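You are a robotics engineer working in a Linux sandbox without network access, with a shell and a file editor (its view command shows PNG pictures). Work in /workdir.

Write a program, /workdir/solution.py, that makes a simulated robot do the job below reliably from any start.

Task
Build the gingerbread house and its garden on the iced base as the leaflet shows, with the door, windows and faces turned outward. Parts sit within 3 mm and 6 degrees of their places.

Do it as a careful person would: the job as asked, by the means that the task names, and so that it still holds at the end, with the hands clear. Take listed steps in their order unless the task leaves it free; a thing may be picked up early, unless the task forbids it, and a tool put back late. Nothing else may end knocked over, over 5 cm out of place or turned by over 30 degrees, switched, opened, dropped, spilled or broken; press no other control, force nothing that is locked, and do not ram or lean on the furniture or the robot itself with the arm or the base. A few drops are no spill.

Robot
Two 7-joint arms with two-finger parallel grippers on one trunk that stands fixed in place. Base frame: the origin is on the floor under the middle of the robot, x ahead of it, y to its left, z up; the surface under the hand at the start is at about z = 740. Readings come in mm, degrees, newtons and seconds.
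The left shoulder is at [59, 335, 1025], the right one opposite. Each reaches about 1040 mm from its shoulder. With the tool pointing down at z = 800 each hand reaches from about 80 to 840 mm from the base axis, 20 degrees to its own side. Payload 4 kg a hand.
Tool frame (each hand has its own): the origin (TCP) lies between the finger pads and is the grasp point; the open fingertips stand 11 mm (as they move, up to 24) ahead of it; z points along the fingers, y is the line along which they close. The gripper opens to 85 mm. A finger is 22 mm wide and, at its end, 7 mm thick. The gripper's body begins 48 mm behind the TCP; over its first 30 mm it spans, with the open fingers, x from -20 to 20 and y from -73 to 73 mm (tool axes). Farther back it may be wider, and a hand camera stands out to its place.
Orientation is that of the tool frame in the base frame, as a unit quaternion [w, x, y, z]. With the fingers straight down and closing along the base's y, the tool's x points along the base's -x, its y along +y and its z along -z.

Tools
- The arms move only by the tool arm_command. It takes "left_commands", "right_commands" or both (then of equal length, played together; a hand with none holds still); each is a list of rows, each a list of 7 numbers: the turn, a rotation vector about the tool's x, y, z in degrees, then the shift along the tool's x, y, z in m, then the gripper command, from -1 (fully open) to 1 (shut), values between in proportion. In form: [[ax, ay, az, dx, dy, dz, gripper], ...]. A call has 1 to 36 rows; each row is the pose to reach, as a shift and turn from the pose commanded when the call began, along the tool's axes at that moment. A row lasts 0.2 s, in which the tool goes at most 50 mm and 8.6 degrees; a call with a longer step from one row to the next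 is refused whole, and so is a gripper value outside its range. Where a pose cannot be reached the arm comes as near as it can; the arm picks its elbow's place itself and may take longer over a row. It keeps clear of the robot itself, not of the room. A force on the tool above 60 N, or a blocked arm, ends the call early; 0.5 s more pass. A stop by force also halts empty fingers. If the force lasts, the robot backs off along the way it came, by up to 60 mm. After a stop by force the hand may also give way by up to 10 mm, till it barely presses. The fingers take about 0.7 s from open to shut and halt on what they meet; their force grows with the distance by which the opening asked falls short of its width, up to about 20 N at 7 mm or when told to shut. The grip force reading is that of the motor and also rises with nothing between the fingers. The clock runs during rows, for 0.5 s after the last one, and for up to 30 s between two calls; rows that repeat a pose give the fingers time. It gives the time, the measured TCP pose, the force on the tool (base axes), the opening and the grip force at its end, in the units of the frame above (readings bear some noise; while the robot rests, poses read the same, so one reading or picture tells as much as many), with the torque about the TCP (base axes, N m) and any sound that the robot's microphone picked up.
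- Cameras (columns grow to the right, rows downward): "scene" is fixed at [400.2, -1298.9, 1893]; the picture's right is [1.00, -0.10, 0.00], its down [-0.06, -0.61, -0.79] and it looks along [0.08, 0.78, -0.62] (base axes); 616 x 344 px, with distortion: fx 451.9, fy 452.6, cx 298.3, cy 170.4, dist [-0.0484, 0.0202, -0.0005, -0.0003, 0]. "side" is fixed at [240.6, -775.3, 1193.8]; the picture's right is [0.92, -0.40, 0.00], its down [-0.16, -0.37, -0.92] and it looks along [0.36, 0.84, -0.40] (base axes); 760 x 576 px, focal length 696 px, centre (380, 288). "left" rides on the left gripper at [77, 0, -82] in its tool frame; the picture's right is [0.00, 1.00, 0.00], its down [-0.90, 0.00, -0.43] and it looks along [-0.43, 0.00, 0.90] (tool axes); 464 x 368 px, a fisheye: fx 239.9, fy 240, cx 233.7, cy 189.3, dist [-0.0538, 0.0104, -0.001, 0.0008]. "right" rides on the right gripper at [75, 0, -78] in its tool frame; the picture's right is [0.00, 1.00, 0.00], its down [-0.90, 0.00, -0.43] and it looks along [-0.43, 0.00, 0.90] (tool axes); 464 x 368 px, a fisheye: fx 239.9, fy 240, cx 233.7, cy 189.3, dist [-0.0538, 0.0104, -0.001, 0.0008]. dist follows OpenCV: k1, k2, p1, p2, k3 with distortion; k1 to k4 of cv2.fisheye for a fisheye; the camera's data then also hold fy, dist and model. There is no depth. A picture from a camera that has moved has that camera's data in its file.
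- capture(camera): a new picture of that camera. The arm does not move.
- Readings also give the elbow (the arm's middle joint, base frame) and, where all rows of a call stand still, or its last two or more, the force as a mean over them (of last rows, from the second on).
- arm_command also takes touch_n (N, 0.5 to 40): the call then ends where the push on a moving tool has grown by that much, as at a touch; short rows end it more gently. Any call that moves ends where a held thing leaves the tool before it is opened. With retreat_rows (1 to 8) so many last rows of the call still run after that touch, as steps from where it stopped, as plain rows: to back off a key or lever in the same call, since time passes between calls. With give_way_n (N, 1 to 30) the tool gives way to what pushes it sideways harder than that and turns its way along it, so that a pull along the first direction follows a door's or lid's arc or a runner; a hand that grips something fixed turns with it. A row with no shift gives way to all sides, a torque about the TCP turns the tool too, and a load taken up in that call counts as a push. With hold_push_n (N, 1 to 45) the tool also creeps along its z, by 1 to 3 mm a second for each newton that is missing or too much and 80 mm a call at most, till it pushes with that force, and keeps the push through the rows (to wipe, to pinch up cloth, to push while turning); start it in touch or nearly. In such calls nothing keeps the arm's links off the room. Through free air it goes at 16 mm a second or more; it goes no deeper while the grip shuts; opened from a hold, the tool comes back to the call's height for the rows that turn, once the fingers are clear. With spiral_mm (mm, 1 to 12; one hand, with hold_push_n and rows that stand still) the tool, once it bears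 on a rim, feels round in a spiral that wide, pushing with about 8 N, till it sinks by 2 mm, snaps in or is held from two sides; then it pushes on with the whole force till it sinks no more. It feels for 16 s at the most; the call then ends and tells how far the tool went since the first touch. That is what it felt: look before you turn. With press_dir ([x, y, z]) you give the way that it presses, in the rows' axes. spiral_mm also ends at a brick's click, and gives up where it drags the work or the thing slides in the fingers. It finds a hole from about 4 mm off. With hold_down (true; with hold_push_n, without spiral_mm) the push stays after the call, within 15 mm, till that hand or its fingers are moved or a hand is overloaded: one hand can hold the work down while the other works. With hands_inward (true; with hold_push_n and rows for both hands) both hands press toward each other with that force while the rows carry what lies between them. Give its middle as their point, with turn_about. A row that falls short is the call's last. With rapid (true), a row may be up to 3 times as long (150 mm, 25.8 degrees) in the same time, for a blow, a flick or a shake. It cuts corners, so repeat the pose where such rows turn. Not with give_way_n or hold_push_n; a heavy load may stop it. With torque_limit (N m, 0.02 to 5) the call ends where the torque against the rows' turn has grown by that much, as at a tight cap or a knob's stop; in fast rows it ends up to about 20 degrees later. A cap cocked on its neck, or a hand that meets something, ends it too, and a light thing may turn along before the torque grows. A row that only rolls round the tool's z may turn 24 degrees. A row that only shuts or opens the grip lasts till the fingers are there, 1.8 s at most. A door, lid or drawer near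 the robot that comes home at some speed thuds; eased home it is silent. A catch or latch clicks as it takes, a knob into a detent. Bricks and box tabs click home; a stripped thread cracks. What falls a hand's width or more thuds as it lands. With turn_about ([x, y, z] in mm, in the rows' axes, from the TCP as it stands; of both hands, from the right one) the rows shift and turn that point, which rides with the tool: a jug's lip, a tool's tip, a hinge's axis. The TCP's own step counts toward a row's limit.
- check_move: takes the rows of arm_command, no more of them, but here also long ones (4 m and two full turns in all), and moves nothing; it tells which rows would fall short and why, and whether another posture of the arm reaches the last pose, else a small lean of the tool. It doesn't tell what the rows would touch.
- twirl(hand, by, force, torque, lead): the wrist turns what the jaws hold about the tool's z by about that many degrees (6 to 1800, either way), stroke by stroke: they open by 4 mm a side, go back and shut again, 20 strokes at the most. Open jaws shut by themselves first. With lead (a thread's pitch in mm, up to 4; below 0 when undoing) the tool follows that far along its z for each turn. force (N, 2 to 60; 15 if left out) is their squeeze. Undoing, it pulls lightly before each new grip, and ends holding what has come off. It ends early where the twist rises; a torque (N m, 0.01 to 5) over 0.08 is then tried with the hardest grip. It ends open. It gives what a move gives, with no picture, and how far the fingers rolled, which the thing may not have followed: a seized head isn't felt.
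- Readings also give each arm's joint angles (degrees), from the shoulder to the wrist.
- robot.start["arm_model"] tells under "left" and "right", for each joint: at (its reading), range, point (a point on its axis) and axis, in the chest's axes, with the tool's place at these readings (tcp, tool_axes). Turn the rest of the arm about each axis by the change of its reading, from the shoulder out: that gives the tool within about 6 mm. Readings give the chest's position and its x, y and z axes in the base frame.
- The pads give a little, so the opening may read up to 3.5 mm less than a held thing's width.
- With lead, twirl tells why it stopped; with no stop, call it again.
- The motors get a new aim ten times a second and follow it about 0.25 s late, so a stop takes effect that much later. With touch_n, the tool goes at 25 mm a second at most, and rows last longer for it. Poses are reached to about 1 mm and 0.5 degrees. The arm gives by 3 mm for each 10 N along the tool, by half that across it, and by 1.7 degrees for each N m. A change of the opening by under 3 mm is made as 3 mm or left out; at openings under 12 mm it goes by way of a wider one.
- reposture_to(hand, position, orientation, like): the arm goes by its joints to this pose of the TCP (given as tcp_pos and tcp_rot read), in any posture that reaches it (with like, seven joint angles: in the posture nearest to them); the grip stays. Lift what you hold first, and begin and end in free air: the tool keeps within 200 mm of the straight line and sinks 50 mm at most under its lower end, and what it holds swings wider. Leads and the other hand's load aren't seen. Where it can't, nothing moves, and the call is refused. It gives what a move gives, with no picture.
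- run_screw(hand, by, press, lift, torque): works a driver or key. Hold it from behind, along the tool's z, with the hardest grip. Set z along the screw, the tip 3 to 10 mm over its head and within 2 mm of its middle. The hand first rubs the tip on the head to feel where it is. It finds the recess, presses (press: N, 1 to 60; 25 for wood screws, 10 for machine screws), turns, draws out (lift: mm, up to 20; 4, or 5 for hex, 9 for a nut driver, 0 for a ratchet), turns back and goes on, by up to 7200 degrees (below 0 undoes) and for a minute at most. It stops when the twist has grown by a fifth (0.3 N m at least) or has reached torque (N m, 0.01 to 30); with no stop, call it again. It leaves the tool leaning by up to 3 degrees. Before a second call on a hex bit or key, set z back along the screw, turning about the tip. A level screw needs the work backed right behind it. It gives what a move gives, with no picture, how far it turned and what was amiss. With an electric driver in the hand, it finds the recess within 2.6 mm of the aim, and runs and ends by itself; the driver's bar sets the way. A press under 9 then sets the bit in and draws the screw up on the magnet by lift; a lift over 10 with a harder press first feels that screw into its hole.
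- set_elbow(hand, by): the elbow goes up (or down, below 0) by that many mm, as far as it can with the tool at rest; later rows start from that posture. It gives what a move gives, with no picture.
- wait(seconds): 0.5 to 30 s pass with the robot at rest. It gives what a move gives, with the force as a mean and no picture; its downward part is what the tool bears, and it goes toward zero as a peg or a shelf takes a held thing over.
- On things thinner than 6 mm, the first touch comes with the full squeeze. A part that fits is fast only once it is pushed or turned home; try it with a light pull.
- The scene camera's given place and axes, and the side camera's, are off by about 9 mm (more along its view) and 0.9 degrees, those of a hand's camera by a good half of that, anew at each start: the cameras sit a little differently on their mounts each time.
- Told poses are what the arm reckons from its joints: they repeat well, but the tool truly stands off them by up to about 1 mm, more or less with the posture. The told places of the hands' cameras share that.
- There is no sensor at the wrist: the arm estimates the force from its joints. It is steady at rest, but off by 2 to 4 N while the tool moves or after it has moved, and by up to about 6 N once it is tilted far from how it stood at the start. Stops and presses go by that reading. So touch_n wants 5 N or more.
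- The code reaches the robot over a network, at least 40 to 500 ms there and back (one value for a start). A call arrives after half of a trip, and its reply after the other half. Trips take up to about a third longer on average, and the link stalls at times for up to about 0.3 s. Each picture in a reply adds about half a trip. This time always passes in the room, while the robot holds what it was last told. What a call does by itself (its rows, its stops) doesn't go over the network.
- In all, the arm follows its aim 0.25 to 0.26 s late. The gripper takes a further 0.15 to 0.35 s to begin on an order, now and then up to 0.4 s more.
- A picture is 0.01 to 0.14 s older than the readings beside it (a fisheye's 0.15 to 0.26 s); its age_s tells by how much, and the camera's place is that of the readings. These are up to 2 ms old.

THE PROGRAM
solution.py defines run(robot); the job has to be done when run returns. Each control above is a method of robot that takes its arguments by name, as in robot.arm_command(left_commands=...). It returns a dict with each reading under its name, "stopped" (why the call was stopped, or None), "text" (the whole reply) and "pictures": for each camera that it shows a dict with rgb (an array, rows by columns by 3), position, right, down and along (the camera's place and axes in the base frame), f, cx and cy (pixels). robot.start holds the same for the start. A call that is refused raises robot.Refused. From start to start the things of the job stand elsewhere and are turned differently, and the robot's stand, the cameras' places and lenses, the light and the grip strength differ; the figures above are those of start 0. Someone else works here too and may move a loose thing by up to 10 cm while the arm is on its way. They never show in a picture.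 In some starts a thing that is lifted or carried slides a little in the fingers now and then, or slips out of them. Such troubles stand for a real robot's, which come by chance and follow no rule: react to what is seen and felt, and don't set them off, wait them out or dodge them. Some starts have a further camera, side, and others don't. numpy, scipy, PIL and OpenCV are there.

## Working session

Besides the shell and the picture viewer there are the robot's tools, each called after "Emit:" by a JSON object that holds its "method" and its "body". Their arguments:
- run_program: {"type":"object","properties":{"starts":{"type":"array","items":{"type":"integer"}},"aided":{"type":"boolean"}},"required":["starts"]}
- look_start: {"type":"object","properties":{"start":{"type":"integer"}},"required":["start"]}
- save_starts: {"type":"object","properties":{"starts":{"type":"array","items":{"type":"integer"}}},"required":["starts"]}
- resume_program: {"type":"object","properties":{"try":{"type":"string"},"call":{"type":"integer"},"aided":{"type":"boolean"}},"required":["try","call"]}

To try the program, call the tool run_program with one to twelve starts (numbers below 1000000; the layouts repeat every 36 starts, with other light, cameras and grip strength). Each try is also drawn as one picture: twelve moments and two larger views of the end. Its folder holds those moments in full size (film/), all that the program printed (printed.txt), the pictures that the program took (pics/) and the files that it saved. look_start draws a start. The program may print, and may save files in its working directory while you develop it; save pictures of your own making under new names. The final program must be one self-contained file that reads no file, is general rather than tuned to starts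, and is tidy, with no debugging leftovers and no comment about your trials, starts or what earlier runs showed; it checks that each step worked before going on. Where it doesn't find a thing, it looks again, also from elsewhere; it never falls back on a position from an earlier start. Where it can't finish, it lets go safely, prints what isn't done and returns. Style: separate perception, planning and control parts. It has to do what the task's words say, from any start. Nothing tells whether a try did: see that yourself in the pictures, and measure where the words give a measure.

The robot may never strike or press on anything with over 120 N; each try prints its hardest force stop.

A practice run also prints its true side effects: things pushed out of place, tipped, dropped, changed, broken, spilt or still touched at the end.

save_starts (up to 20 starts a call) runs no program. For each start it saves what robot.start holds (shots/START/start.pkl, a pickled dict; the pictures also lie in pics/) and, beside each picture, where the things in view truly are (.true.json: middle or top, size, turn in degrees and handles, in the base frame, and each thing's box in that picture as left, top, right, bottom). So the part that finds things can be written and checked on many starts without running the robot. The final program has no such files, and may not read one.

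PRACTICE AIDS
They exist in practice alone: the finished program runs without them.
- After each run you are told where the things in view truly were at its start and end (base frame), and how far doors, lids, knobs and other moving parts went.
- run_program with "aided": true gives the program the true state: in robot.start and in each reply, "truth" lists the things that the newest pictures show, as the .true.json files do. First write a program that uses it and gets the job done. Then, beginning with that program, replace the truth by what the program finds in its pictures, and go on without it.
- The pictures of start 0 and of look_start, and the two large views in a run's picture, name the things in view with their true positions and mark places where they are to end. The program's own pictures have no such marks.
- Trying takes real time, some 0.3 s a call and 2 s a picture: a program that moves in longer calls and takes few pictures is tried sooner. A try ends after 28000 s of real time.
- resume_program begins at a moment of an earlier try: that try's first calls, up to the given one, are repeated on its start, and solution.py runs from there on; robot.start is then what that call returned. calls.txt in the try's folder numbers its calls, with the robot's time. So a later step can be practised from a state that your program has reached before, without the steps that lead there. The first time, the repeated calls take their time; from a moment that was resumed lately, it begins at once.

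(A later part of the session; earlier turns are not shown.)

```bash
cd /workdir && cat src/6_job.py
```

```text
# =====================================================================================
# The job
# =====================================================================================

NOWHERE = frame(x=-5000)
NUDGES = [(0, 0), (0, 0), (1.8, 0), (-1.8, 0), (0, 1.4), (0, -1.4)]
CALIBRATION_VIEWS = [(160, 130), (70, 65), (130, 0), (70, -65), (110, -130)]
LOOKOUTS = [(500, 210), (680, 100), (420, 400), (680, 380), (380, 60)]


def persist(action, tries):
    """Does an action, and again after each setback."""
    for _ in range(tries):
        try:
            return action()
        except Setback as setback:
            reason = str(setback)
            print("Setback: %s." % reason)
    raise Trouble(reason)


class Builder:
    def __init__(self, robot):
        readings = dict(robot.start)
        self.arms = {side: Arm(robot, side, readings) for side in SHOULDERS}
        self.arms["left"].other, self.arms["right"].other = self.arms["right"], self.arms["left"]
        self.scene, self.steps, self.filled = Scene(), leaflet_steps(), {}
        self.origin = None      # where the part in the hand came from
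        self.misplaced = None   # a part and its place, while it is being set again
        self.base = self.scene.add(Thing("base", BASE, NOWHERE))
        for name, contents in RACK_CONTENTS.items():
            rack = self.scene.add(Thing(name, RACK, NOWHERE))
            for entry in contents:
                self.scene.add(Thing(*entry, rack))
        for name, model in (("first roof", ROOF), ("second roof", ROOF), ("leaflet", LEAFLET)):
            self.scene.add(Thing(name, model, NOWHERE))
        self.stick = self.scene.add(Thing("peppermint stick", STICK, NOWHERE))

    # ---- Looking

    def use(self, side):
        """Gives one arm, with the other out of its way."""
        self.park(self.arms[side].other)
        return self.arms[side]

    def park(self, arm):
        spot = np.array([380.0, 620.0 * arm.sign, 1090.0])
        if norm(arm.pose[:3, 3] - spot) > 30:
            arm.travel(tool_pose(arm.side, spot, -UP, np.clip(arm.twist, -140, 140)), self.scene)

    def look_at(self, side, target, distance, twist_angle=None, tilt=(0.0, 0.0, 0.0)):
        arm = self.use(side)
        twist_angle = np.clip(arm.twist, -140, 140) if twist_angle is None else twist_angle
        arm.travel(gaze(side, target, distance, twist_angle, tilt), self.scene, None if arm.load else 85.0)
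        return arm.look()

    def look_around(self, near):
        """Pictures of the whole table, one by one, beginning near a point."""
        spots = [np.array([x, y * sign, TABLE_Z]) for x, y in LOOKOUTS for sign in (1, -1)]
        for spot in sorted(spots, key=lambda spot: norm(spot - near)):
            yield self.look_at("left" if spot[1] > 0 else "right", spot, 260)

    def search(self, thing):
        """Finds a thing that lies on the table."""
        if thing is not self.stick and thing.model not in FOOTPRINTS:
            raise Trouble("the %s has fallen over" % thing.name)
        for view in self.look_around(thing.pose[:3, 3]):
            if self.spot_stick([view]) if thing is self.stick else locate(self.scene, [view], thing):
                return
        raise Trouble("the %s was not found" % thing.name)

    def spot_stick(self, views):
        pose = (find_stick_end if lies_on_stick(self.base) else find_stick)(self.scene, views)
        if pose is not None:
            same_way = lies_on_stick(self.base) or pose[:3, 0] @ self.stick.pose[:3, 0] > 0
            self.stick.put(pose if same_way else along_line(pose[:3, 3], -pose[:3, 0]), None)
        return pose is not None

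    def raise_hands(self):
        for arm in sorted(self.arms.values(), key=lambda arm: arm.sign * arm.pose[1, 3]):
            arm.travel(tool_pose(arm.side, np.array([500.0, 210.0 * arm.sign, 1160.0]), -UP, 145.0 * arm.sign), self.scene)

    def survey(self):
        """Finds all things from high above, then works out the errors of arms and cameras at the base."""
        self.raise_hands()
        overviews = [arm.look() for arm in self.arms.values()]
        things = [thing for thing in self.scene if thing.model in FOOTPRINTS]
        for thing in [thing for thing in things if not locate(self.scene, overviews, thing)]:
            self.search(thing)
        views = [self.look_at(side, self.base.pose[:3, 3], distance, angle * self.arms[side].sign, 0.25 * direction(90 + 144 * k))
                 for side in ("right", "left") for k, (distance, angle) in enumerate(CALIBRATION_VIEWS)]
        before = [(arm.calibration, arm.calibration.values) for arm in self.arms.values()]
        calibrate(views + overviews, self.scene, False)
        if min(calibrate(views + overviews, self.scene, not lies_on_stick(self.base))[:len(views)]) < 0.5:
            for calibration, values in before:
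                calibration.values = values
            raise Setback("the base could not be measured")
        for thing in things[1:]:
            locate(self.scene, overviews, thing)
            thing.put(on_table(thing.model, thing.pose), None)
        self.stick.put(NOWHERE, None)
        self.spot_stick(views + overviews)

    def anchor_base(self):
        """Measures the base anew after it has moved."""
        self.search(self.base)
        side = min(self.arms, key=lambda side: self.arms[side].load is not None)
        views = [self.look_at(side, self.base.pose[:3, 3], 190, angle) for angle in (-70, 70)]
        if not confirm(self.scene, views, self.base):
            raise Setback("the base does not keep still")

    def sight(self, view, part):
        """Refits a part that is to be picked up. Tells whether it was seen."""
        if part is self.stick:
            return self.spot_stick([view])
        support = part.parent or part
        if support is not self.base and not confirm(self.scene, [view], support):
            return False
        if part.parent:
            fit = self.scene.fit([view], part, IN_HOLE if part.model is CANE else IN_SLOT, (12, 6, 3, 2))
            part.correct(fit.change)
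            return fit.score > 0.3
        return True

    # ---- Handling

    def pick(self, pick):
        """Takes hold of a part."""
        arm, part, hold = self.use(pick.side), pick.part, pick.hold
        tip = np.array([0.0, 0.0, fingertip(hold.wide)])

        def above(rise):
            tool = pick.tool(pick.lean, rise)
            return within_reach(arm.side, tool, apply(tool, tip))

        expected = part.pose
        arm.travel(above(55), self.scene, pick.opening(pick.lean))
        if not self.sight(arm.look(), part):
            self.search(part.parent or part)
            raise Setback("the %s was not in its place" % part.name)
        if max(gap(expected, part.pose)) > 12:
            raise Setback("the %s has moved" % part.name)
        if pick.opening(pick.lean) > arm.asked + 3:
            arm.grip(pick.opening(pick.lean))
        arm.follow([above(40)], 15)
        if arm.follow([above(rise) for rise in (25, 15, 0)], 3.5, touch_n=TOUCH):
            arm.follow([above(rise) for rise in (15, 25, 55)], 10)
            raise Setback("the hand touched something at the %s" % part.name)
        if arm.asked > hold.wide + 3:
            arm.grip(hold.wide)
        if not arm.grasp(hold):
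            arm.follow([above(rise) for rise in (15, 25, 55)], 10)
            raise Setback("the hand missed the %s" % part.name)
        error = to_step(inverse(arm.pose) @ pick.tool(pick.lean)) * (1, 0, 1, 0, 1, 0)
        self.origin = part.parent, part.local
        part.parent, part.local, arm.load = arm, from_step(error) @ inverse(hold.tool), part

    def seat(self, plan, support):
        """Where the held part is let go."""
        goal = (support.pose if support else np.eye(4)) @ plan.goal
        guides = [(self.scene[name].pose, self.base.pose @ pose) for name, pose in map(self.filled.get, plan.place.guides)]
        return guided(goal, plan.pick.part.model, guides) @ plan.place.release

    def watch(self, plan, support):
        """Measures the held part and what it goes into, with the hand's own camera. False if the base is not there."""
        arm, part = self.arms[plan.pick.side], plan.pick.part
        view = arm.look()
        if support is self.base and not register(self.scene, view):
            return False
        for name in plan.place.guides:
            self.sight(view, self.scene[self.filled[name][0]])
        if plan.pick.hold.by_faces:
            part.correct(self.scene.fit([view], part, SIDEWAYS, (6, 3, 2), arm.pose @ frame(z=12)).change)
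            measure_edge_on(self.scene, view, part, arm.pose, SLIPS)
        else:
            measure(self.scene, view, part, ROD_IN_HAND.get(part.model, IN_HAND), arm.pose @ frame(z=12))
        if part.model is CANE and support is self.base:
            measure_stem(self.scene, view, part)
        return True

    def line_up(self, plan, support):
        """Holds the part over its place and measures both, again if they were far from where they were thought to be."""
        arm, part = self.arms[plan.pick.side], plan.pick.part
        for _ in range(4):
            hover = self.seat(plan, support) @ plan.hover
            if max(gap(part.pose, hover)) > 12:
                self.use(arm.side).travel(hover @ inverse(part.local), self.scene)
            else:
                arm.follow([hover @ inverse(part.local)], 5)
            if not self.watch(plan, support):
                self.anchor_base()
            elif gap(part.pose, self.seat(plan, support) @ plan.hover)[0] < 4:
                return

    def height(self, plan, goal):
        """How high the held part stands over its goal. One that missed its way in has slid up between the fingers."""
        arm, part = self.arms[plan.pick.side], plan.pick.part
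        if plan.pick.hold.by_faces:
            measure_edge_on(self.scene, arm.look(), part, arm.pose, RISES)
        elif part.model is not STICK:
            measure(self.scene, arm.look(), part, UPWARD)
        return (inverse(goal) @ part.pose)[2, 3]

    def put(self, plan, support):
        """Brings the held part to its place and lets go once it is in."""
        arm, part, place = self.arms[plan.pick.side], plan.pick.part, plan.place
        for nudge in NUDGES:
            self.line_up(plan, support)
            goal, held = self.seat(plan, support) @ frame(*nudge), part.local
            arm.follow([goal @ plan.over(place.depth + rise) @ inverse(held) for rise in (HOVER, 3)], 5)
            way = [(goal @ plan.over(rise) - part.pose)[:3, 3] for rise in (place.entry + 1, 0)]
            arm.shift(way, 2.5, touch_n=TOUCH)
            stop = (inverse(goal) @ part.pose)[2, 3]
            if self.height(plan, goal) < 0.6 * min(place.depth, TAB_DEPTH):
                return self.let_go(plan.pick, support)
            part.local = held @ frame(z=np.clip(place.entry - stop, 0, (inverse(held) @ part.local)[2, 3]))
            arm.shift([goal[:3, 2] * (place.depth + HOVER - (inverse(goal) @ part.pose)[2, 3])], 5)
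        raise Setback("the %s does not go in" % part.name)

    def let_go(self, pick, support):
        arm = self.arms[pick.side]
        away = arm.unload(support).pose[:3, :3] @ pick.hold.way_out
        arm.grip(pick.hold.loose)
        back = shifted(arm.pose, away * 50)
        arm.follow([shifted(arm.pose, away * 25), within_reach(arm.side, back, back[:3, 3])], 10)

    def spin(self, cane, angle):
        """Turns a cane in its hole."""
        pick, rack = spinning_pick(self.scene, cane, angle), cane.parent
        self.pick(pick)
        self.arms[pick.side].follow([spun(cane.pose, part) @ inverse(cane.local) for part in np.linspace(0, angle, 13)[1:]], 5)
        self.let_go(pick, rack)

    def carry(self, plan, support):
        """Takes a part to a place, or back to where it was if that fails."""
        arm, part = self.arms[plan.pick.side], plan.pick.part
        try:
            if plan.pick.spin:
                self.spin(part, plan.pick.spin)
                plan.pick.spin = 0
            self.pick(plan.pick)
            arm.shift([part.pose[:3, 2] * (TAB_DEPTH + 3)], 6)
            self.put(plan, support)
        except Dropped:
            self.search(part)
            raise
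        except Trouble:
            if arm.load:
                origin, local = self.origin
                self.put(Plan(plan.pick, Place("old place", part.model, [local]), local), origin)
            raise

    def set_down(self, arm):
        """Lowers a part that can go nowhere onto a free spot of the table, or else onto what lies under it."""
        def drop():
            return UP * (TABLE_Z - apply(arm.load.pose, arm.load.model.cloud)[:, 2].min())

        with contextlib.suppress(Trouble):
            across = (parking_places(self.scene, np.zeros(3))[0].poses[0] - arm.load.pose)[:3, 3] * (1, 1, 0)
            arm.travel(shifted(arm.pose, across + drop() + UP * 25), self.scene)
        with contextlib.suppress(Trouble):
            if arm.load:
                arm.shift([drop()], 3.5, touch_n=TOUCH)
                arm.unload(None)
            arm.grip(arm.opening + 12)
            arm.shift([UP * 40], 8)

    def check(self, plan):
        """Tells whether a part that was let go sits in its place; None if it cannot be seen."""
        arm, part = self.arms[plan.pick.side], plan.pick.part
        part.put(self.seat(plan, self.base) @ inverse(plan.place.release), self.base)
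        verdict, goal = None, plan.goal @ frame(*part.model.middle)
        for pose in itertools.islice(viewpoints(self.scene, arm.side, arm.twist, part), 3):
            arm.travel(pose, self.scene, 85.0)
            view = arm.look()
            if register(self.scene, view) and measure(self.scene, view, part, ROD_LET_GO.get(part.model, LET_GO)):
                error = to_step(inverse(goal) @ part.local @ frame(*part.model.middle))
                verdict = bool(np.less((norm(error[:2]), norm(error[3:])), plan.place.slack).all() and -4 < error[2] < 2.5)
                if verdict:
                    break
        return verdict

    def slide_base(self, push):
        """Pushes the base over the table and measures it anew."""
        if push is None:
            raise Trouble("the base cannot be moved")
        arm, line, before = self.use(push.side), unit(push.shift), self.base.pose
        above = shifted(push.tool, UP * 40)
        arm.travel(within_reach(arm.side, above, above[:3, 3]), self.scene, 85.0)
        if register(self.scene, arm.look()) and max(gap(before, self.base.pose)) < 3:
            if not arm.follow([shifted(push.tool, UP * 20), push.tool], 4, touch_n=TOUCH):
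                arm.shift([push.shift + line * Push.GAP], 5, touch_n=2 * TOUCH)
                self.base.put(shifted(before, arm.pose[:3, 3] - push.tool[:3, 3] - line * Push.GAP), None)
            arm.shift([-line * 5, UP * 25 - line * 5], 6)
        persist(self.anchor_base if self.filled else self.survey, 3)

    def draw_out(self, pick, shift, pin):
        """Draws the stick from under the base, which the other hand holds down."""
        arm = self.arms[pick.side]
        self.pick(pick)
        try:
            arm.other.travel(shifted(pin, UP * 30), self.scene, 85.0)
            arm.other.follow([shifted(pin, UP * 5)], 5)
            arm.other.press(10.0)
            arm.shift([shift], 6)
        finally:
            if arm.load:
                arm.unload(None)
            arm.grip(pick.hold.loose)
            for each in (arm, arm.other):
                each.shift([UP * 40], 8)

    # ---- The steps

    def level_base(self):
        """Gets the stick from under the base, if it lies there."""
        for count in range(10):
            if not lies_on_stick(self.base):
                return
            if in_work_area(self.stick.pose[:3, 3]) and (way := drawing_out(self.scene)):
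                try:
                    self.draw_out(*way)
                finally:
                    persist(self.survey, 3)
            else:
                self.slide_base(baring_push(self.scene, count))
        raise Trouble("the stick cannot be got from under the base")

    def make_room(self):
        """Moves the stick out of the way, and the base to where all its places are within reach."""
        for _ in range(5):
            if not in_work_area(self.stick.pose[:3, 3]):
                self.search(self.stick)
            push = reaching_push(self.scene, self.steps, [self.stick])
            shift = push.shift if push else np.zeros(3)
            if min(stick_margins(self.scene, shift)) < STICK_ROOM:
                if plan := parking_plan(self.scene, shift, picks_for(self.scene, self.stick)):
                    self.carry(plan, None)
                elif stick_margins(self.scene, shift)[2] < 30:
                    push = freeing_push(self.scene)
            if push is None:
                return
            self.slide_base(push)

    def best_plan(self, parts, places):
        plans = step_plans(self.scene, parts, places, self.base.pose)
        return pair_up(plans, self.base.pose)[0][1] or pair_up(plans, self.base.pose, 1.035)[0][1]

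    def fill_next(self):
        """Fills one of the places of the first step that is not done."""
        places, used = self.open_steps()[0], [name for name, _ in self.filled.values()]
        parts = [thing for thing in self.scene if thing.model is places[0].model and thing.name not in used]
        plan = self.best_plan(*self.misplaced or (parts, places))
        if plan is None:
            if push := reaching_push(self.scene, self.open_steps()):
                self.slide_base(push)
            raise Setback("the %s is out of reach" % places[0].name)
        self.carry(plan, self.base)
        verdict, pair = self.check(plan), ([plan.pick.part], [plan.place])
        if verdict is False and not self.misplaced and self.best_plan(*pair):
            self.misplaced = pair
            raise Setback("the %s does not sit in its place" % plan.place.name)
        if not verdict:
            print("The %s could not be confirmed in its place." % plan.place.name)
        self.filled[plan.place.name], self.misplaced = (plan.pick.part.name, plan.goal), None

    def open_steps(self):
        steps = ([place for place in places if place.name not in self.filled] for places in self.steps)
        return [places for places in steps if places]

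    def build(self):
        try:
            persist(self.survey, 3)
            persist(self.level_base, 6)
            persist(self.make_room, 5)
            while self.open_steps():
                persist(self.fill_next, 6)
        except Trouble as trouble:
            missing = [place.name for places in self.open_steps() for place in places]
            print("Stopped: %s. Not done: %s." % (trouble, ", ".join(missing)))
        for arm in self.arms.values():
            if arm.load:
                self.set_down(arm)
        with contextlib.suppress(Trouble):
            self.raise_hands()


def run(robot):
    Builder(robot).build()
```

```bash
cd /workdir && cat src/4_planning.py
```

```text
# =====================================================================================
# Planning
# =====================================================================================

SHOULDERS = {"left": np.array([59.0, 335.0, 1025.0]), "right": np.array([59.0, -335.0, 1025.0])}
UPPER_ARM, FOREARM, WRIST = 421.0, 314.5, 309.5
MAX_REACH, MAX_TWIST = 726.0, 162.0
FINGERS_DOWN = frame(ry=180)
NEAR_EDGE = 275.0       # nothing is moved nearer to the robot than this, lest it leave the table
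STICK_ROOM = 85.0       # the stick can be picked up beside the house from this distance to the base
HOVER = 10.0     # how far a held part stays from everything while it is lined up


class Trouble(Exception):
    """A step did not work or cannot be done."""


def forearm(side, point, axis):
    """The forearm's direction and the wrist's distance from the shoulder, for a TCP and a tool axis."""
    reach = point - WRIST * axis - SHOULDERS[side]
    line, distance = unit(reach), np.clip(norm(reach, axis=-1, keepdims=True), 200.0, 733.0)
    along = (UPPER_ARM ** 2 - FOREARM ** 2 + distance ** 2) / (2 * distance)
    across = unit(np.cross(UP, line))
    elbow = unit(np.cross(line, across) + across * (0.3 if side == "left" else -0.3))
    return unit(line * (distance - along) - elbow * np.sqrt(UPPER_ARM ** 2 - along ** 2)), norm(reach, axis=-1)


def tool_pose(side, point, axis, twist_angle):
    """The pose with this TCP and tool axis in which the last joint stands at about this angle."""
    y = unit(np.cross(axis, forearm(side, point, axis)[0]))
    return make_pose(np.c_[np.cross(y, axis), y, axis], point) @ frame(rz=twist_angle)


def posture(side, poses):
    """For tool poses: the wrist's distance from the shoulder, its bend and its twist."""
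    x, y, axis, point = np.moveaxis(poses[..., :3, :], -1, 0)
    arm, distance = forearm(side, point, axis)
    bend = np.arccos(np.clip(dot(arm, axis), -1, 1))
    return distance, np.degrees(bend), np.degrees(np.arctan2(-dot(arm, y), dot(arm, x)))


def twist(side, poses):
    return posture(side, poses)[2]


def strain(side, poses):
    """How near the arm is to its limits in tool poses; over 1 is out of reach."""
    distance, bend, turn = posture(side, poses)
    near_trunk = np.maximum(420 - poses[..., 0, 3] + WRIST * poses[..., 0, 2], 0) / 220
    return np.max(np.abs([(distance - 540) / (MAX_REACH - 540), (bend - 62) / 50, turn / MAX_TWIST, near_trunk]), axis=0)


def within_reach(side, pose, pivot, limit=MAX_REACH):
    """The pose, leaned about a point toward the shoulder as far as the arm's length needs."""
    for _ in range(8):
        wrist = pose[:3, 3] - WRIST * pose[:3, 2]
        excess = norm(wrist - SHOULDERS[side]) - limit
        if excess < 0.1:
            break
        axis = np.cross(unit(wrist - SHOULDERS[side]), wrist - pivot)
        pose = turned(pose, unit(axis) * min(math.degrees(excess / norm(axis)), 10.0), pivot)
    return pose


def gaze(side, target, distance, twist_angle, tilt=(0.0, 0.0, 0.0)):
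    """A tool pose that points down at a target from a distance, so that its camera has it in clear view."""
    axis = unit(0.15 * unit(target - SHOULDERS[side]) - UP + tilt)
    leaned = within_reach(side, tool_pose(side, target - axis * distance, axis, 0.0), target, 700.0)
    return tool_pose(side, leaned[:3, 3], leaned[:3, 2], twist_angle)


def clearance(boxes, pose, cloud):
    """The distance of boxes, given in the frame of a pose, from the table and from a cloud of points."""
    free = (np.minimum(boxes[:, 0] * pose[2, :3], boxes[:, 1] * pose[2, :3]).sum(1) + pose[2, 3]).min() - TABLE_Z
    free, points = min(free, 20.0), pose[:3, :3].T @ (cloud - pose[:3, 3]).T
    points = points[:, ((points > boxes.min((0, 1))[:, None] - 20) & (points < boxes.max((0, 1))[:, None] + 20)).all(0)]
    beyond = np.maximum(np.maximum(boxes[:, 0, :, None] - points, points - boxes[:, 1, :, None]), 0)
    return min(free, math.sqrt((beyond ** 2).sum(1).min(initial=np.inf)))


def route(side, start, start_twist, end, openings, load, cloud):
    """Poses from start to end that keep the hand and its load clear. A load goes no higher than it has to."""
    boxes, turn = np.r_[finger_boxes(min(openings)), hand_boxes(max(openings))], twist(side, end) - start_twist
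    pivot = UP * fingertip(min(openings)) if load is None else load.local[:3, 3]

    def room(pose):
        free = clearance(boxes, pose, cloud)
        return free if load is None else min(free, clearance(load.model.bounds[None], pose @ load.local, cloud))

    ends = [(pose[:3, 3], room(pose)) for pose in (start, end)]

    @functools.cache
    def station(share, z):
        """The pose at a share of the way and a height, and whether it is too near to something."""
        axis, point = (start + (end - start) * share)[:3, 2:].T
        pose = tool_pose(side, np.r_[point[:2], z], unit(axis), start_twist + turn * share)
        pose = within_reach(side, pose, apply(pose, pivot), MAX_REACH + 3)
        return pose, room(pose) < min([18.0] + [0.7 * free - 0.5 + 0.2 * norm(pose[:3, 3] - at) for at, free in ends])

    length = norm((end - start)[:2, 3]) + 1.5 * abs(turn) + 100 * norm((end - start)[:3, 2])
    shares = np.linspace(0, 1, 2 + int(length / 12))
    heights = np.interp(shares, (0, 1), (start[2, 3], end[2, 3]))
    if load:
        heights[1:-1] = heights.min() + 20
    for _ in range(45):
        heights = np.max(heights - length * np.abs(shares - shares[:, None]), axis=1)
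        poses, tight = zip(*map(station, shares, heights))
        if not any(tight):
            return [*poses, end]
        heights += 8 * np.array(tight)
    raise Trouble("no clear way for the %s hand" % side)


def viewpoints(scene, side, twist_now, part):
    """Poses from which a hand's camera sees a part face on, the best first and each from another side."""
    target = apply(part.pose, part.model.middle)
    normal = part.pose[:3, 2] if part.model in (ROOF, STICK) else part.pose[:3, 1]
    cloud, others = scene.cloud(), solids_of([thing for thing in scene if thing is not part])
    axes = [-direction(turn) * direction(tilt)[1] - UP * direction(tilt)[0] for turn in range(0, 360, 30) for tilt in (10, 28)]
    poses = np.array([tool_pose(side, target - axis * distance, axis, angle)
                      for axis in axes for distance in (110, 150) for angle in range(-135, 136, 45)])
    poses = poses[strain(side, poses) < 0.95]
    eyes, points = poses[:, :3, :3] @ CAMERA + poses[:, :3, 3], apply(part.pose, part.model.cloud[::5])
    seen = (first_hits(others, eye, points - eye)[0] > 0.99 for eye in eyes)
    worth = (np.abs(unit(eyes - target) @ normal) * [share.mean() for share in seen]
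             - norm(eyes - target, axis=1) / 1000 - np.abs(twist(side, poses) - twist_now) / 1500)
    taken = []
    for k in np.argsort(-worth):
        if all(norm(eyes[k] - eye) > 110 for eye in taken) and clearance(hand_boxes(85), poses[k], cloud) >= 20:
            taken.append(eyes[k])
            yield poses[k]


class Hold:
    """A way to hold a thing: the tool's pose in the thing's frame and the openings that go with it.

    The open hand comes and goes along the thing's z, or along its own axis if 'axial'.
    """

    def __init__(self, anchor, depth, width, squeezed, play, cost, leans=(0,), axial=False):
        self.tool = anchor @ FINGERS_DOWN @ frame(z=depth - fingertip(width))
        self.way_out = anchor[:3, 2] if axial else UP
        self.width, self.squeezed, self.cost, self.leans = width, squeezed, cost, np.array(leans)
        self.wide, self.loose, self.by_faces = width + 2 * play, width + play, width == 7


def face_hold(anchor, cost):
    """A cookie by its faces. It breaks in a harder grip, and it may be leaned in its slot for reach."""
    return Hold(anchor, 12, 7, 6.4, 8, cost, (0, -3, 3, -6, 6))


def cookie_holds(*anchors):
    """With the hand tilted in the cookie's plane."""
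    return [face_hold(frame(x, 0, z, ry=tilt) @ frame(rz=flip), abs(tilt) / 35 + abs(x) / 12)
            for x, z in anchors for tilt in (0, -12, 12, -24, 24, -35, 35) for flip in (0, 180)]


def peg_holds():
    """A gable by one of its pegs, which lets the hand lean far out of its plane."""
    x, z = on_slope(31, 2)
    return [Hold(frame(rz=turn) @ frame(x, 0, z, ry=PITCH) @ frame(rx=tilt, z=abs(tilt) / 16) @ frame(rz=flip), 0, 18, 17.2, 6, 5,
                 axial=True)
            for turn in (0, 180) for tilt in (-24, -14, 14, 24) for flip in (-90, 90)]


def branch_holds():
    """By the branches on one side, which leaves room for the forked tree."""
    return [face_hold(frame(rz=turn) @ frame(7 + direction(tilt) @ (11, 12, 0), 0, 60 - tilt / 4, ry=tilt) @ frame(rz=flip), tilt / 35)
            for turn in (0, 180) for tilt in (0, 12, 24, 35) for flip in (0, 180)]


def tip_holds():
    """A tree by the tips of its top branches, which lets the hand lean far out of its plane."""
    return [Hold(frame(z=57, rx=tilt) @ frame(rz=turn), 10, 41, 39.6, 6, 4 + abs(tilt) / 35)
            for tilt in (-15, 15, -25, 25, -35, 35) for turn in (-90, 90)]


def knob_holds():
    """By the knob, with the lowest corner of the fingers just clear of the roof."""
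    return [Hold(frame(z=8 + np.abs(direction(tilt)) @ (12, 11, 0), ry=tilt, rz=turn), 12, 19.2, 17.8, 8, abs(tilt) / 40)
            for turn in range(0, 360, 30) for tilt in (0, -14, 14, -27, 27, -40, 40)]


def cane_holds():
    """Across the hook, which keeps the hand slim toward the house."""
    return [Hold(frame(10.2, shift, 57 - abs(tilt) / 9, rx=tilt) @ frame(rz=turn), 12, 29, 24.5, 6,
                 abs(tilt) / 35 + abs(shift) / 12)
            for shift in (0, -6, 6) for tilt in (0, -12, 12, -24, 24, -35, 35) for turn in (-90, 90)]


def stick_holds(spots, squeezed):
    """From above, with the lowest corner of the fingers just under the stick's axis."""
    return [Hold(frame(x + 7 * np.sign(tilt), 0, 11 * abs(direction(tilt)[1]) - 3.4, ry=tilt) @ frame(rz=flip),
                 0, 10, squeezed, 7, abs(tilt) / 4 + abs(x) / 20)
            for x in spots for tilt in (0, -12, 12, -24, 24) for flip in (0, 180)]


HOLDS = {DOOR_GABLE: cookie_holds((0, 103)) + peg_holds(), WINDOW_GABLE: cookie_holds((0, 103)) + peg_holds(),
         WALL: cookie_holds((0, 62)), FENCE: cookie_holds((0, 24), (-12, 24), (12, 24), (-24, 24), (24, 24)),
         MAN: cookie_holds((0, 57)), SNOWMAN: cookie_holds((0, 47)), FORKED_TREE: cookie_holds((0, 58)) + tip_holds(),
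         POINTED_TREE: branch_holds() + tip_holds(), ROOF: knob_holds(), CANE: cane_holds(),
         STICK: stick_holds((0, -25, 25, -50, 50), 7.2)}


class Place:
    """Where a part belongs: its equally good poses, and its way there along its own z.

    The part is clear of all at 'depth' above its seat, meets what guides it at 'entry', and is let
    go at 'release' from its seat. 'guides' names the places of the parts that it has to fit. It is
    set again if it is seen off by more than 'slack' (mm, degrees). It is lined up 'aside' along its
    y, where it shows against the icing rather than against its slot.
    """

    def __init__(self, name, model, poses, depth=TAB_DEPTH, entry=TAB_DEPTH, guides=(), release=np.eye(4), slack=(4.0, 6.0),
                 aside=0.0):
        self.name, self.model, self.poses, self.release, self.aside = name, model, poses, release, aside
        self.depth, self.entry, self.guides, self.slack = depth, entry, guides, slack


def leaflet_steps():
    """The places on the base in the order of the leaflet; those in one list take parts that are alike."""
    house, gables = frame(HOUSE_X, np.mean(GABLE_Y)), ("door gable", "window gable")
    slot = {name: frame(*centre) for name, centre in GARDEN_SLOTS.items()}
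    x, z = on_slope(ROOF_SIZE[0] / 2 + 0.5, 0)
    ridge = house @ frame(z=APEX + STICK_RADIUS / direction(90 - PITCH)[0])
    sides = (("right", 0), ("left", 180))
    return [[Place("door gable", DOOR_GABLE, [frame(HOUSE_X, GABLE_Y[0])])],
            [Place("window gable", WINDOW_GABLE, [frame(HOUSE_X, GABLE_Y[1], rz=180)])],
            [Place(name + " wall", WALL, [house @ frame(rz=turn) @ frame(50, rz=90)], 80, 40, gables) for name, turn in sides],
            [Place(name + " roof", ROOF, [house @ frame(rz=turn) @ frame(x, 0, z, ry=PITCH)], 14, 12, gables, frame(z=0.5))
             for name, turn in sides],
            *([Place(name, model, [slot[name]], aside=-10)]
              for name, model in (("gingerbread man", MAN), ("snowman", SNOWMAN), ("forked tree", FORKED_TREE))),
            [Place("peppermint stick", STICK, [ridge @ frame(rz=turn) for turn in (-90, 90)], 10, 3, (), frame(z=1.0), (2.4, 6.0))],
            [Place(name + " fence", FENCE, [slot[name + " fence"]], aside=10) for name, _ in sides],
            [Place("pointed tree", POINTED_TREE, [slot["forked tree"] @ frame(rz=turn) for turn in (-90, 90)],
                   76, 40, ("forked tree",))],
            [Place(name + " cane", CANE, [frame(x, CANE_Y, rz=turn)], 9, 9, (), frame(z=1.0), (4.0, 10.0))
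             for (name, turn), x in zip(sides, CANE_X[::-1])]]


def guided(goal, model, guides):
    """The goal, shifted as the parts that it has to fit (pairs of a true and a planned pose) stand off."""
    shifts = []
    for true, planned in guides:
        crossing = apply(inverse(planned) @ goal, model.middle) * (1, 0, 1)
        shifts.append((apply(true, crossing) - apply(planned, crossing)) * (1, 1, 0))
    return shifted(goal, np.clip(np.mean(shifts, axis=0), -2, 2)) if shifts else goal


def strain_cost(side, tools, limit=1.0):
    """The cost of reaching each of some groups of tool poses; infinite beyond the limit."""
    worst = strain(side, tools).max(-1)
    return np.where(worst > limit, np.inf, 6 * np.maximum(worst - 0.6, 0) ** 2 + 100 * np.maximum(worst - 0.95, 0))


def crowding_cost(tools, opening, cloud):
    free = min(clearance(hand_boxes(opening), tool, cloud) for tool in tools)
    return max(10 - free, 0) / 5 if free > 0.5 else np.inf


class Pick:
    """The cheapest way for one hand to take a part in one hold. A cane may first be given a spin in its hole."""

    def __init__(self, side, part, hold, cloud, spin=0):
        self.side, self.part, self.hold, self.spin, self.cost = side, part, hold, spin, np.inf
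        tools = np.array([[self.tool(lean, rise) for rise in (0, TAB_DEPTH + 3)] for lean in hold.leans])
        costs = hold.cost + 0.25 * np.abs(hold.leans) + abs(spin) / 90 + strain_cost(side, tools)
        for k in np.argsort(costs):
            if costs[k] < self.cost:
                cost = costs[k] + crowding_cost(tools[k], self.opening(hold.leans[k]), cloud)
                if cost < self.cost:
                    self.cost, self.lean, self.twist = cost, hold.leans[k], twist(side, tools[k, 0])

    def tool(self, lean, rise=0.0):
        start = along_line(*self.part.pose[:3, [3, 0]].T) if len(self.hold.leans) > 1 else spun(self.part.pose, self.spin)
        return start @ frame(rx=lean) @ frame(*self.hold.way_out * rise) @ self.hold.tool

    def opening(self, lean):
        """Wide enough to pass the top of a part that does not yet lean as the hand does."""
        if len(self.hold.leans) == 1:
            return self.hold.wide
        top = apply(inverse(self.tool(lean)) @ self.part.pose, (0, 0, self.part.model.bounds[1, 2]))
        return self.hold.wide + 2 * abs(top[1])


class Plan:
    """A pick, and the pose of a place to which it brings the part.

    A cane's tip is steered along the camera's line of sight, so that it does not matter how far
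    off the tip is. The roof must not stand in that line.
    """

    def __init__(self, pick, place, goal):
        self.pick, self.place, self.goal, self.cost = pick, place, goal, pick.cost
        eye = apply(pick.hold.tool, CAMERA)
        self.slope = eye * (1, 1, 0) / (eye[2] + TAB_DEPTH) * (place.model is CANE)
        self.hover = shifted(self.over(place.depth + HOVER), (0, place.aside, 0) - 4 * unit(self.slope))
        self.tools = np.array([goal @ place.release @ pose @ pick.hold.tool for pose in (np.eye(4), self.hover)])
        toward_house = goal[1, :3] @ self.slope
        self.cost += np.inf if toward_house > 0.22 else 2.0 * (toward_house > -0.2 and place.model is CANE)

    def over(self, rise):
        """The part's pose on its way down, relative to where it is let go."""
        return frame(*(UP * rise + self.slope * max(rise - self.place.entry - 1, 0)))


def picks_for(scene, part):
    """The ways to take a part that touch nothing else."""
    cloud = scene.cloud(without=[part])
    cloud = cloud[norm(cloud - part.pose[:3, 3], axis=1) < 300]
    spins = (0, -90, 90) if part.model is CANE and part.parent.model is RACK else (0,)
    picks = (Pick(side, part, hold, cloud, spin) for side in SHOULDERS for hold in HOLDS[part.model] for spin in spins)
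    return [pick for pick in picks if pick.cost < np.inf]


def spinning_pick(scene, cane, angle):
    """The best way to hold a cane for a spin in its hole."""
    cloud = scene.cloud(without=[cane])

    def cost(pick):
        way = np.array([turned(pick.tool(0), UP * angle * share, cane.pose[:3, 3]) for share in (0.25, 0.5, 0.75, 1.0)])
        return pick.cost + strain_cost(pick.side, way) + crowding_cost(way, pick.hold.loose, cloud) + 99 * (abs(pick.twist - angle) > 170)

    return min((pick for pick in picks_for(scene, cane) if not pick.spin), key=cost)


def step_plans(scene, parts, places, origin):
    """The plans for each pair of a part and a place, whose poses are given in the frame 'origin'."""
    plans = {}
    for part in parts:
        cloud, picks = scene.cloud(without=[part]), picks_for(scene, part)
        for place in places:
            near = cloud[norm(cloud - (origin @ place.poses[0])[:3, 3], axis=1) < 300]
            plans[part, place] = [Plan(pick, place, goal) for pick in picks for goal in place.poses]
            for plan in (plan for plan in plans[part, place] if plan.cost < np.inf):
                plan.cost += crowding_cost(origin @ plan.tools, plan.pick.hold.loose, near)
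    return plans


def cheapest(plans, origin, limit):
    """The cost of the best of some plans, with the reach at the place, and that plan. 99 stands for none."""
    best = (99.0, None)
    for side in SHOULDERS:
        own = [plan for plan in plans if plan.pick.side == side and plan.cost < np.inf]
        if own:
            tools = origin @ np.array([plan.tools for plan in own])
            turning = np.abs(twist(side, tools[:, 0]) - [plan.pick.twist for plan in own]) / 400
            costs = strain_cost(side, tools, limit) + turning + [plan.cost for plan in own]
            best = min(best, (costs.min(), own[costs.argmin()]), key=lambda entry: entry[0])
    return best


def pair_up(plans, origin, limit=1.0):
    """Pairs like parts with their places at the least cost. Gives the costs and plans, cheapest first."""
    parts, places = (list(dict.fromkeys(keys)) for keys in zip(*plans))
    best = {pair: cheapest(options, origin, limit) for pair, options in plans.items()}
    pairings = [[best[pair] for pair in zip(order, places)] for order in itertools.permutations(parts)]
    return sorted(min(pairings, key=lambda pairing: sum(cost for cost, _ in pairing)), key=lambda entry: entry[0])


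def forecast(scene, steps):
    """The plans of all steps, each made as if those before were done and the base stood free."""
    scene, result = scene.copy(), []
    base = scene["base"]
    base.put(shifted(level(base.pose), (0, 3000, 0)), None)
    for places in steps:
        parts = [thing for thing in scene if thing.model is places[0].model and thing.parent is not base]
        if places[0].model is not STICK:
            result.append(step_plans(scene, parts, places, base.pose))
        for part, place in zip(parts, places):
            part.put(base.pose @ place.poses[0], base)
    return result


class Push:
    """Two open fingers behind an edge of the base, and the shift by which they slide it."""

    GAP = 7.0

    def __init__(self, side, tool, shift):
        self.side, self.tool, self.shift = side, tool, shift


def base_sides(turn):
    """The size of the base along and across a direction of its own."""
    return BASE_SIZE[:2] if turn % 180 == 0 else BASE_SIZE[1::-1]


def push_tools(base, turn, skew):
    """Tool poses behind the edge that faces away from a side of the base, for a push through its middle at a skew."""
    depth, width = base_sides(turn)
    along = np.clip(-depth / 2 * math.tan(math.radians(skew)), 56 - width / 2, width / 2 - 56)
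    edge = base.pose @ frame(rz=turn) @ frame(-depth / 2, along)
    for tilt, flip in itertools.product((0, 12, -12, 24, -24, 35), (0, 180)):
        c, s = direction(tilt)[:2]
        drop = edge[2, 3] - TABLE_Z - 4 - 11 * abs(s)
        foot = level(edge) @ frame(-Push.GAP - (11 + max(s, 0) * drop) / c, 0, -drop, ry=tilt)
        yield foot @ frame(rz=flip) @ FINGERS_DOWN @ frame(z=-fingertip(85))


def pushes(scene, ignored=(), shove=0.0):
    """The straight pushes of the base that touch nothing else, except that they may shove a loose roof a little."""
    base, everything = scene["base"], scene.cloud(without=ignored)
    around = [thing for thing in scene if thing.parent is None and thing.model not in (BASE, STICK)]
    feet = [apply(thing.pose, thing.model.cloud[thing.model.cloud[:, 2] < 30]) for thing in around]
    needed = [min(margin(BASE, base.pose, foot) - 1, 15) - shove * (thing.model is ROOF) for thing, foot in zip(around, feet)]
    cloud, nearest = scene.cloud(without=scene.family(base) + [scene["peppermint stick"]]), apply(base.pose, BASE.cloud)[:, 0].min()
    for turn, skew in itertools.product(range(0, 360, 90), range(-27, 28, 9)):
        line = direction(heading(base.pose) + turn + skew)
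        options = [(strain_cost(side, np.array([tool, shifted(tool, line * 50)])) + slant(tool @ FINGERS_DOWN) / 35, side, tool)
                   for side in SHOULDERS for tool in push_tools(base, turn, skew)
                   if clearance(hand_boxes(85), tool, everything) > 3]
        cost, side, tool = min(options, key=lambda option: option[0], default=(np.inf, None, None))
        for shift in np.outer(np.arange(12, 200 if cost < np.inf else 0, 12), line):
            pose, hand = shifted(base.pose, shift), shifted(tool, shift + line * Push.GAP)
            if (any(margin(BASE, pose, foot) < need for foot, need in zip(feet, needed)) or nearest + shift[0] < min(nearest, NEAR_EDGE)
                    or strain(side, hand) > 1 or clearance(hand_boxes(85), hand, cloud) < 3):
                break
            yield Push(side, tool, shift)


def reaching_push(scene, steps, ignored=()):
    """The push that best brings the places of some steps within reach; None if they are, or if none helps."""
    plans, origin = forecast(scene, steps), level(scene["base"].pose)

    def cost(shift):
        return sum(cost for step in plans for cost, _ in pair_up(step, shifted(origin, shift), 0.99)) + norm(shift) / 15

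    if (now := cost(np.zeros(3))) < 99:
        return None
    push = min(pushes(scene, ignored), key=lambda push: cost(push.shift), default=None)
    return push if push and cost(push.shift) < now - 50 else None


def stick_margins(scene, shift):
    """How far the stick is from the base at the start, the middle and the end of a shift."""
    stick = stick_axis(scene["peppermint stick"].pose)
    return [margin(BASE, shifted(scene["base"].pose, shift * share), stick) for share in (0, 0.5, 1)]


def freeing_push(scene):
    """A short push of the base away from the stick."""
    return max(pushes(scene), key=lambda push: min(stick_margins(scene, push.shift)[2], 60) - (norm(push.shift) + push.shift[0]) / 8,
               default=None)


def downhill(base):
    return unit(base.pose[:3, 2] * (1, 1, 0))


def baring_push(scene, count):
    """A push that may bare the stick under the base: it rolls out as the base goes downhill, and may stay behind sideways."""
    down = downhill(scene["base"])
    return max(pushes(scene, shove=50.0 * (count > 1)), default=None,
               key=lambda push: push.shift @ down + 0.3 * abs(np.cross(down, push.shift)[2]) - 0.1 * push.shift[0])


def pinning_tools(base):
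    """Tool poses in which two open fingers stand on the low edge of the base."""
    turn = max(range(0, 360, 90), key=lambda turn: -direction(heading(base.pose) + turn) @ downhill(base))
    depth, width = base_sides(turn)
    return [base.pose @ frame(rz=turn) @ frame(10 - depth / 2 - 11 * np.sign(tilt), along, 11 * abs(direction(tilt)[1]), ry=tilt)
            @ frame(rz=flip) @ FINGERS_DOWN @ frame(z=-fingertip(85))
            for along in (56 - width / 2, 0, width / 2 - 56) for tilt in (0, 15, -15) for flip in (0, 180)]


def drawing_out(scene):
    """How one hand can draw the stick from under the base while the other holds the base down; None if it cannot.

    Gives the pick, its shift and the pose of the other hand.
    """
    base, stick = scene["base"], scene["peppermint stick"]
    line, axis, options = stick.pose[:3, 0], stick_axis(stick.pose), [(np.inf, None)]
    shift = line * next(length for length in itertools.count(10, 4) if margin(BASE, base.pose, axis + line * length) > 20)
    cloud, others = scene.cloud(without=[stick]), scene.cloud(without=[stick, base])
    fixed = scene.cloud(without=[thing for thing in scene if thing.model in (BASE, STICK, ROOF)])
    for side, other in itertools.permutations(SHOULDERS):
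        for pick in (Pick(side, stick, hold, cloud) for hold in stick_holds((25, 40, 55, 64, 72), 4.5)):
            if pick.cost < np.inf:
                way = np.array([shifted(pick.tool(0), shift * share) for share in (0.3, 0.6, 1.0)])
                cost = pick.cost + strain_cost(side, way) + crowding_cost(way, 17, fixed) + min(crowding_cost(way, 17, others), 5)
                hand = np.vstack([apply(pose, hand_model(24).cloud) for pose in (pick.tool(0), way[-1])])
                for pin in pinning_tools(base):
                    crossed = (pin[1, 3] - way[0, 1, 3]) * np.sign(SHOULDERS[side][1])
                    if crossed < 0 and clearance(hand_boxes(85), pin, hand) > 15:
                        pinning = strain_cost(other, pin[None]) + crowding_cost([pin], 85, others) - norm(pin[:3, 3] - way[0, :3, 3]) / 200
                        options.append((cost + pinning, (pick, shift, pin)))
    return min(options, key=lambda option: option[0])[1]


def parking_places(scene, shift):
    """Free spots on the table for the stick, clear of the base's way, the best first."""
    base = scene["base"]
    cloud = np.vstack([scene.cloud(without=[scene["peppermint stick"]])[::2]]
                      + [apply(shifted(base.pose, shift * share), BASE.cloud[::3]) for share in (0.5, 1)])

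    def worth(spot):
        from_base = min(margin(BASE, shifted(base.pose, step), stick_axis(spot)) for step in (0, shift))
        return min(margin(STICK, spot, cloud), 45) + min(from_base, STICK_ROOM + 10) - norm(spot[:2, 3] - (480, 0)) / 30

    spots = [frame(x, y, TABLE_Z + STICK_RADIUS, rz=turn) for x in range(340, 741, 25) for y in range(-400, 401, 40)
             for turn in (0, 45, 90, 135)]
    spots = sorted((spot for spot in spots if stick_axis(spot)[:, 0].min() > NEAR_EDGE + 15), key=worth, reverse=True)
    return [Place("free spot", STICK, [spot, spot @ frame(rz=180)], 20, 3, (), frame(z=0.5)) for spot in spots[:40]]


def parking_plan(scene, shift, picks):
    """The plan that brings the stick to the best free spot with one of some picks, or None."""
    for place in parking_places(scene, shift):
        if plan := cheapest([Plan(pick, place, goal) for pick in picks for goal in place.poses], np.eye(4), 0.95)[1]:
            return plan
    return None
```

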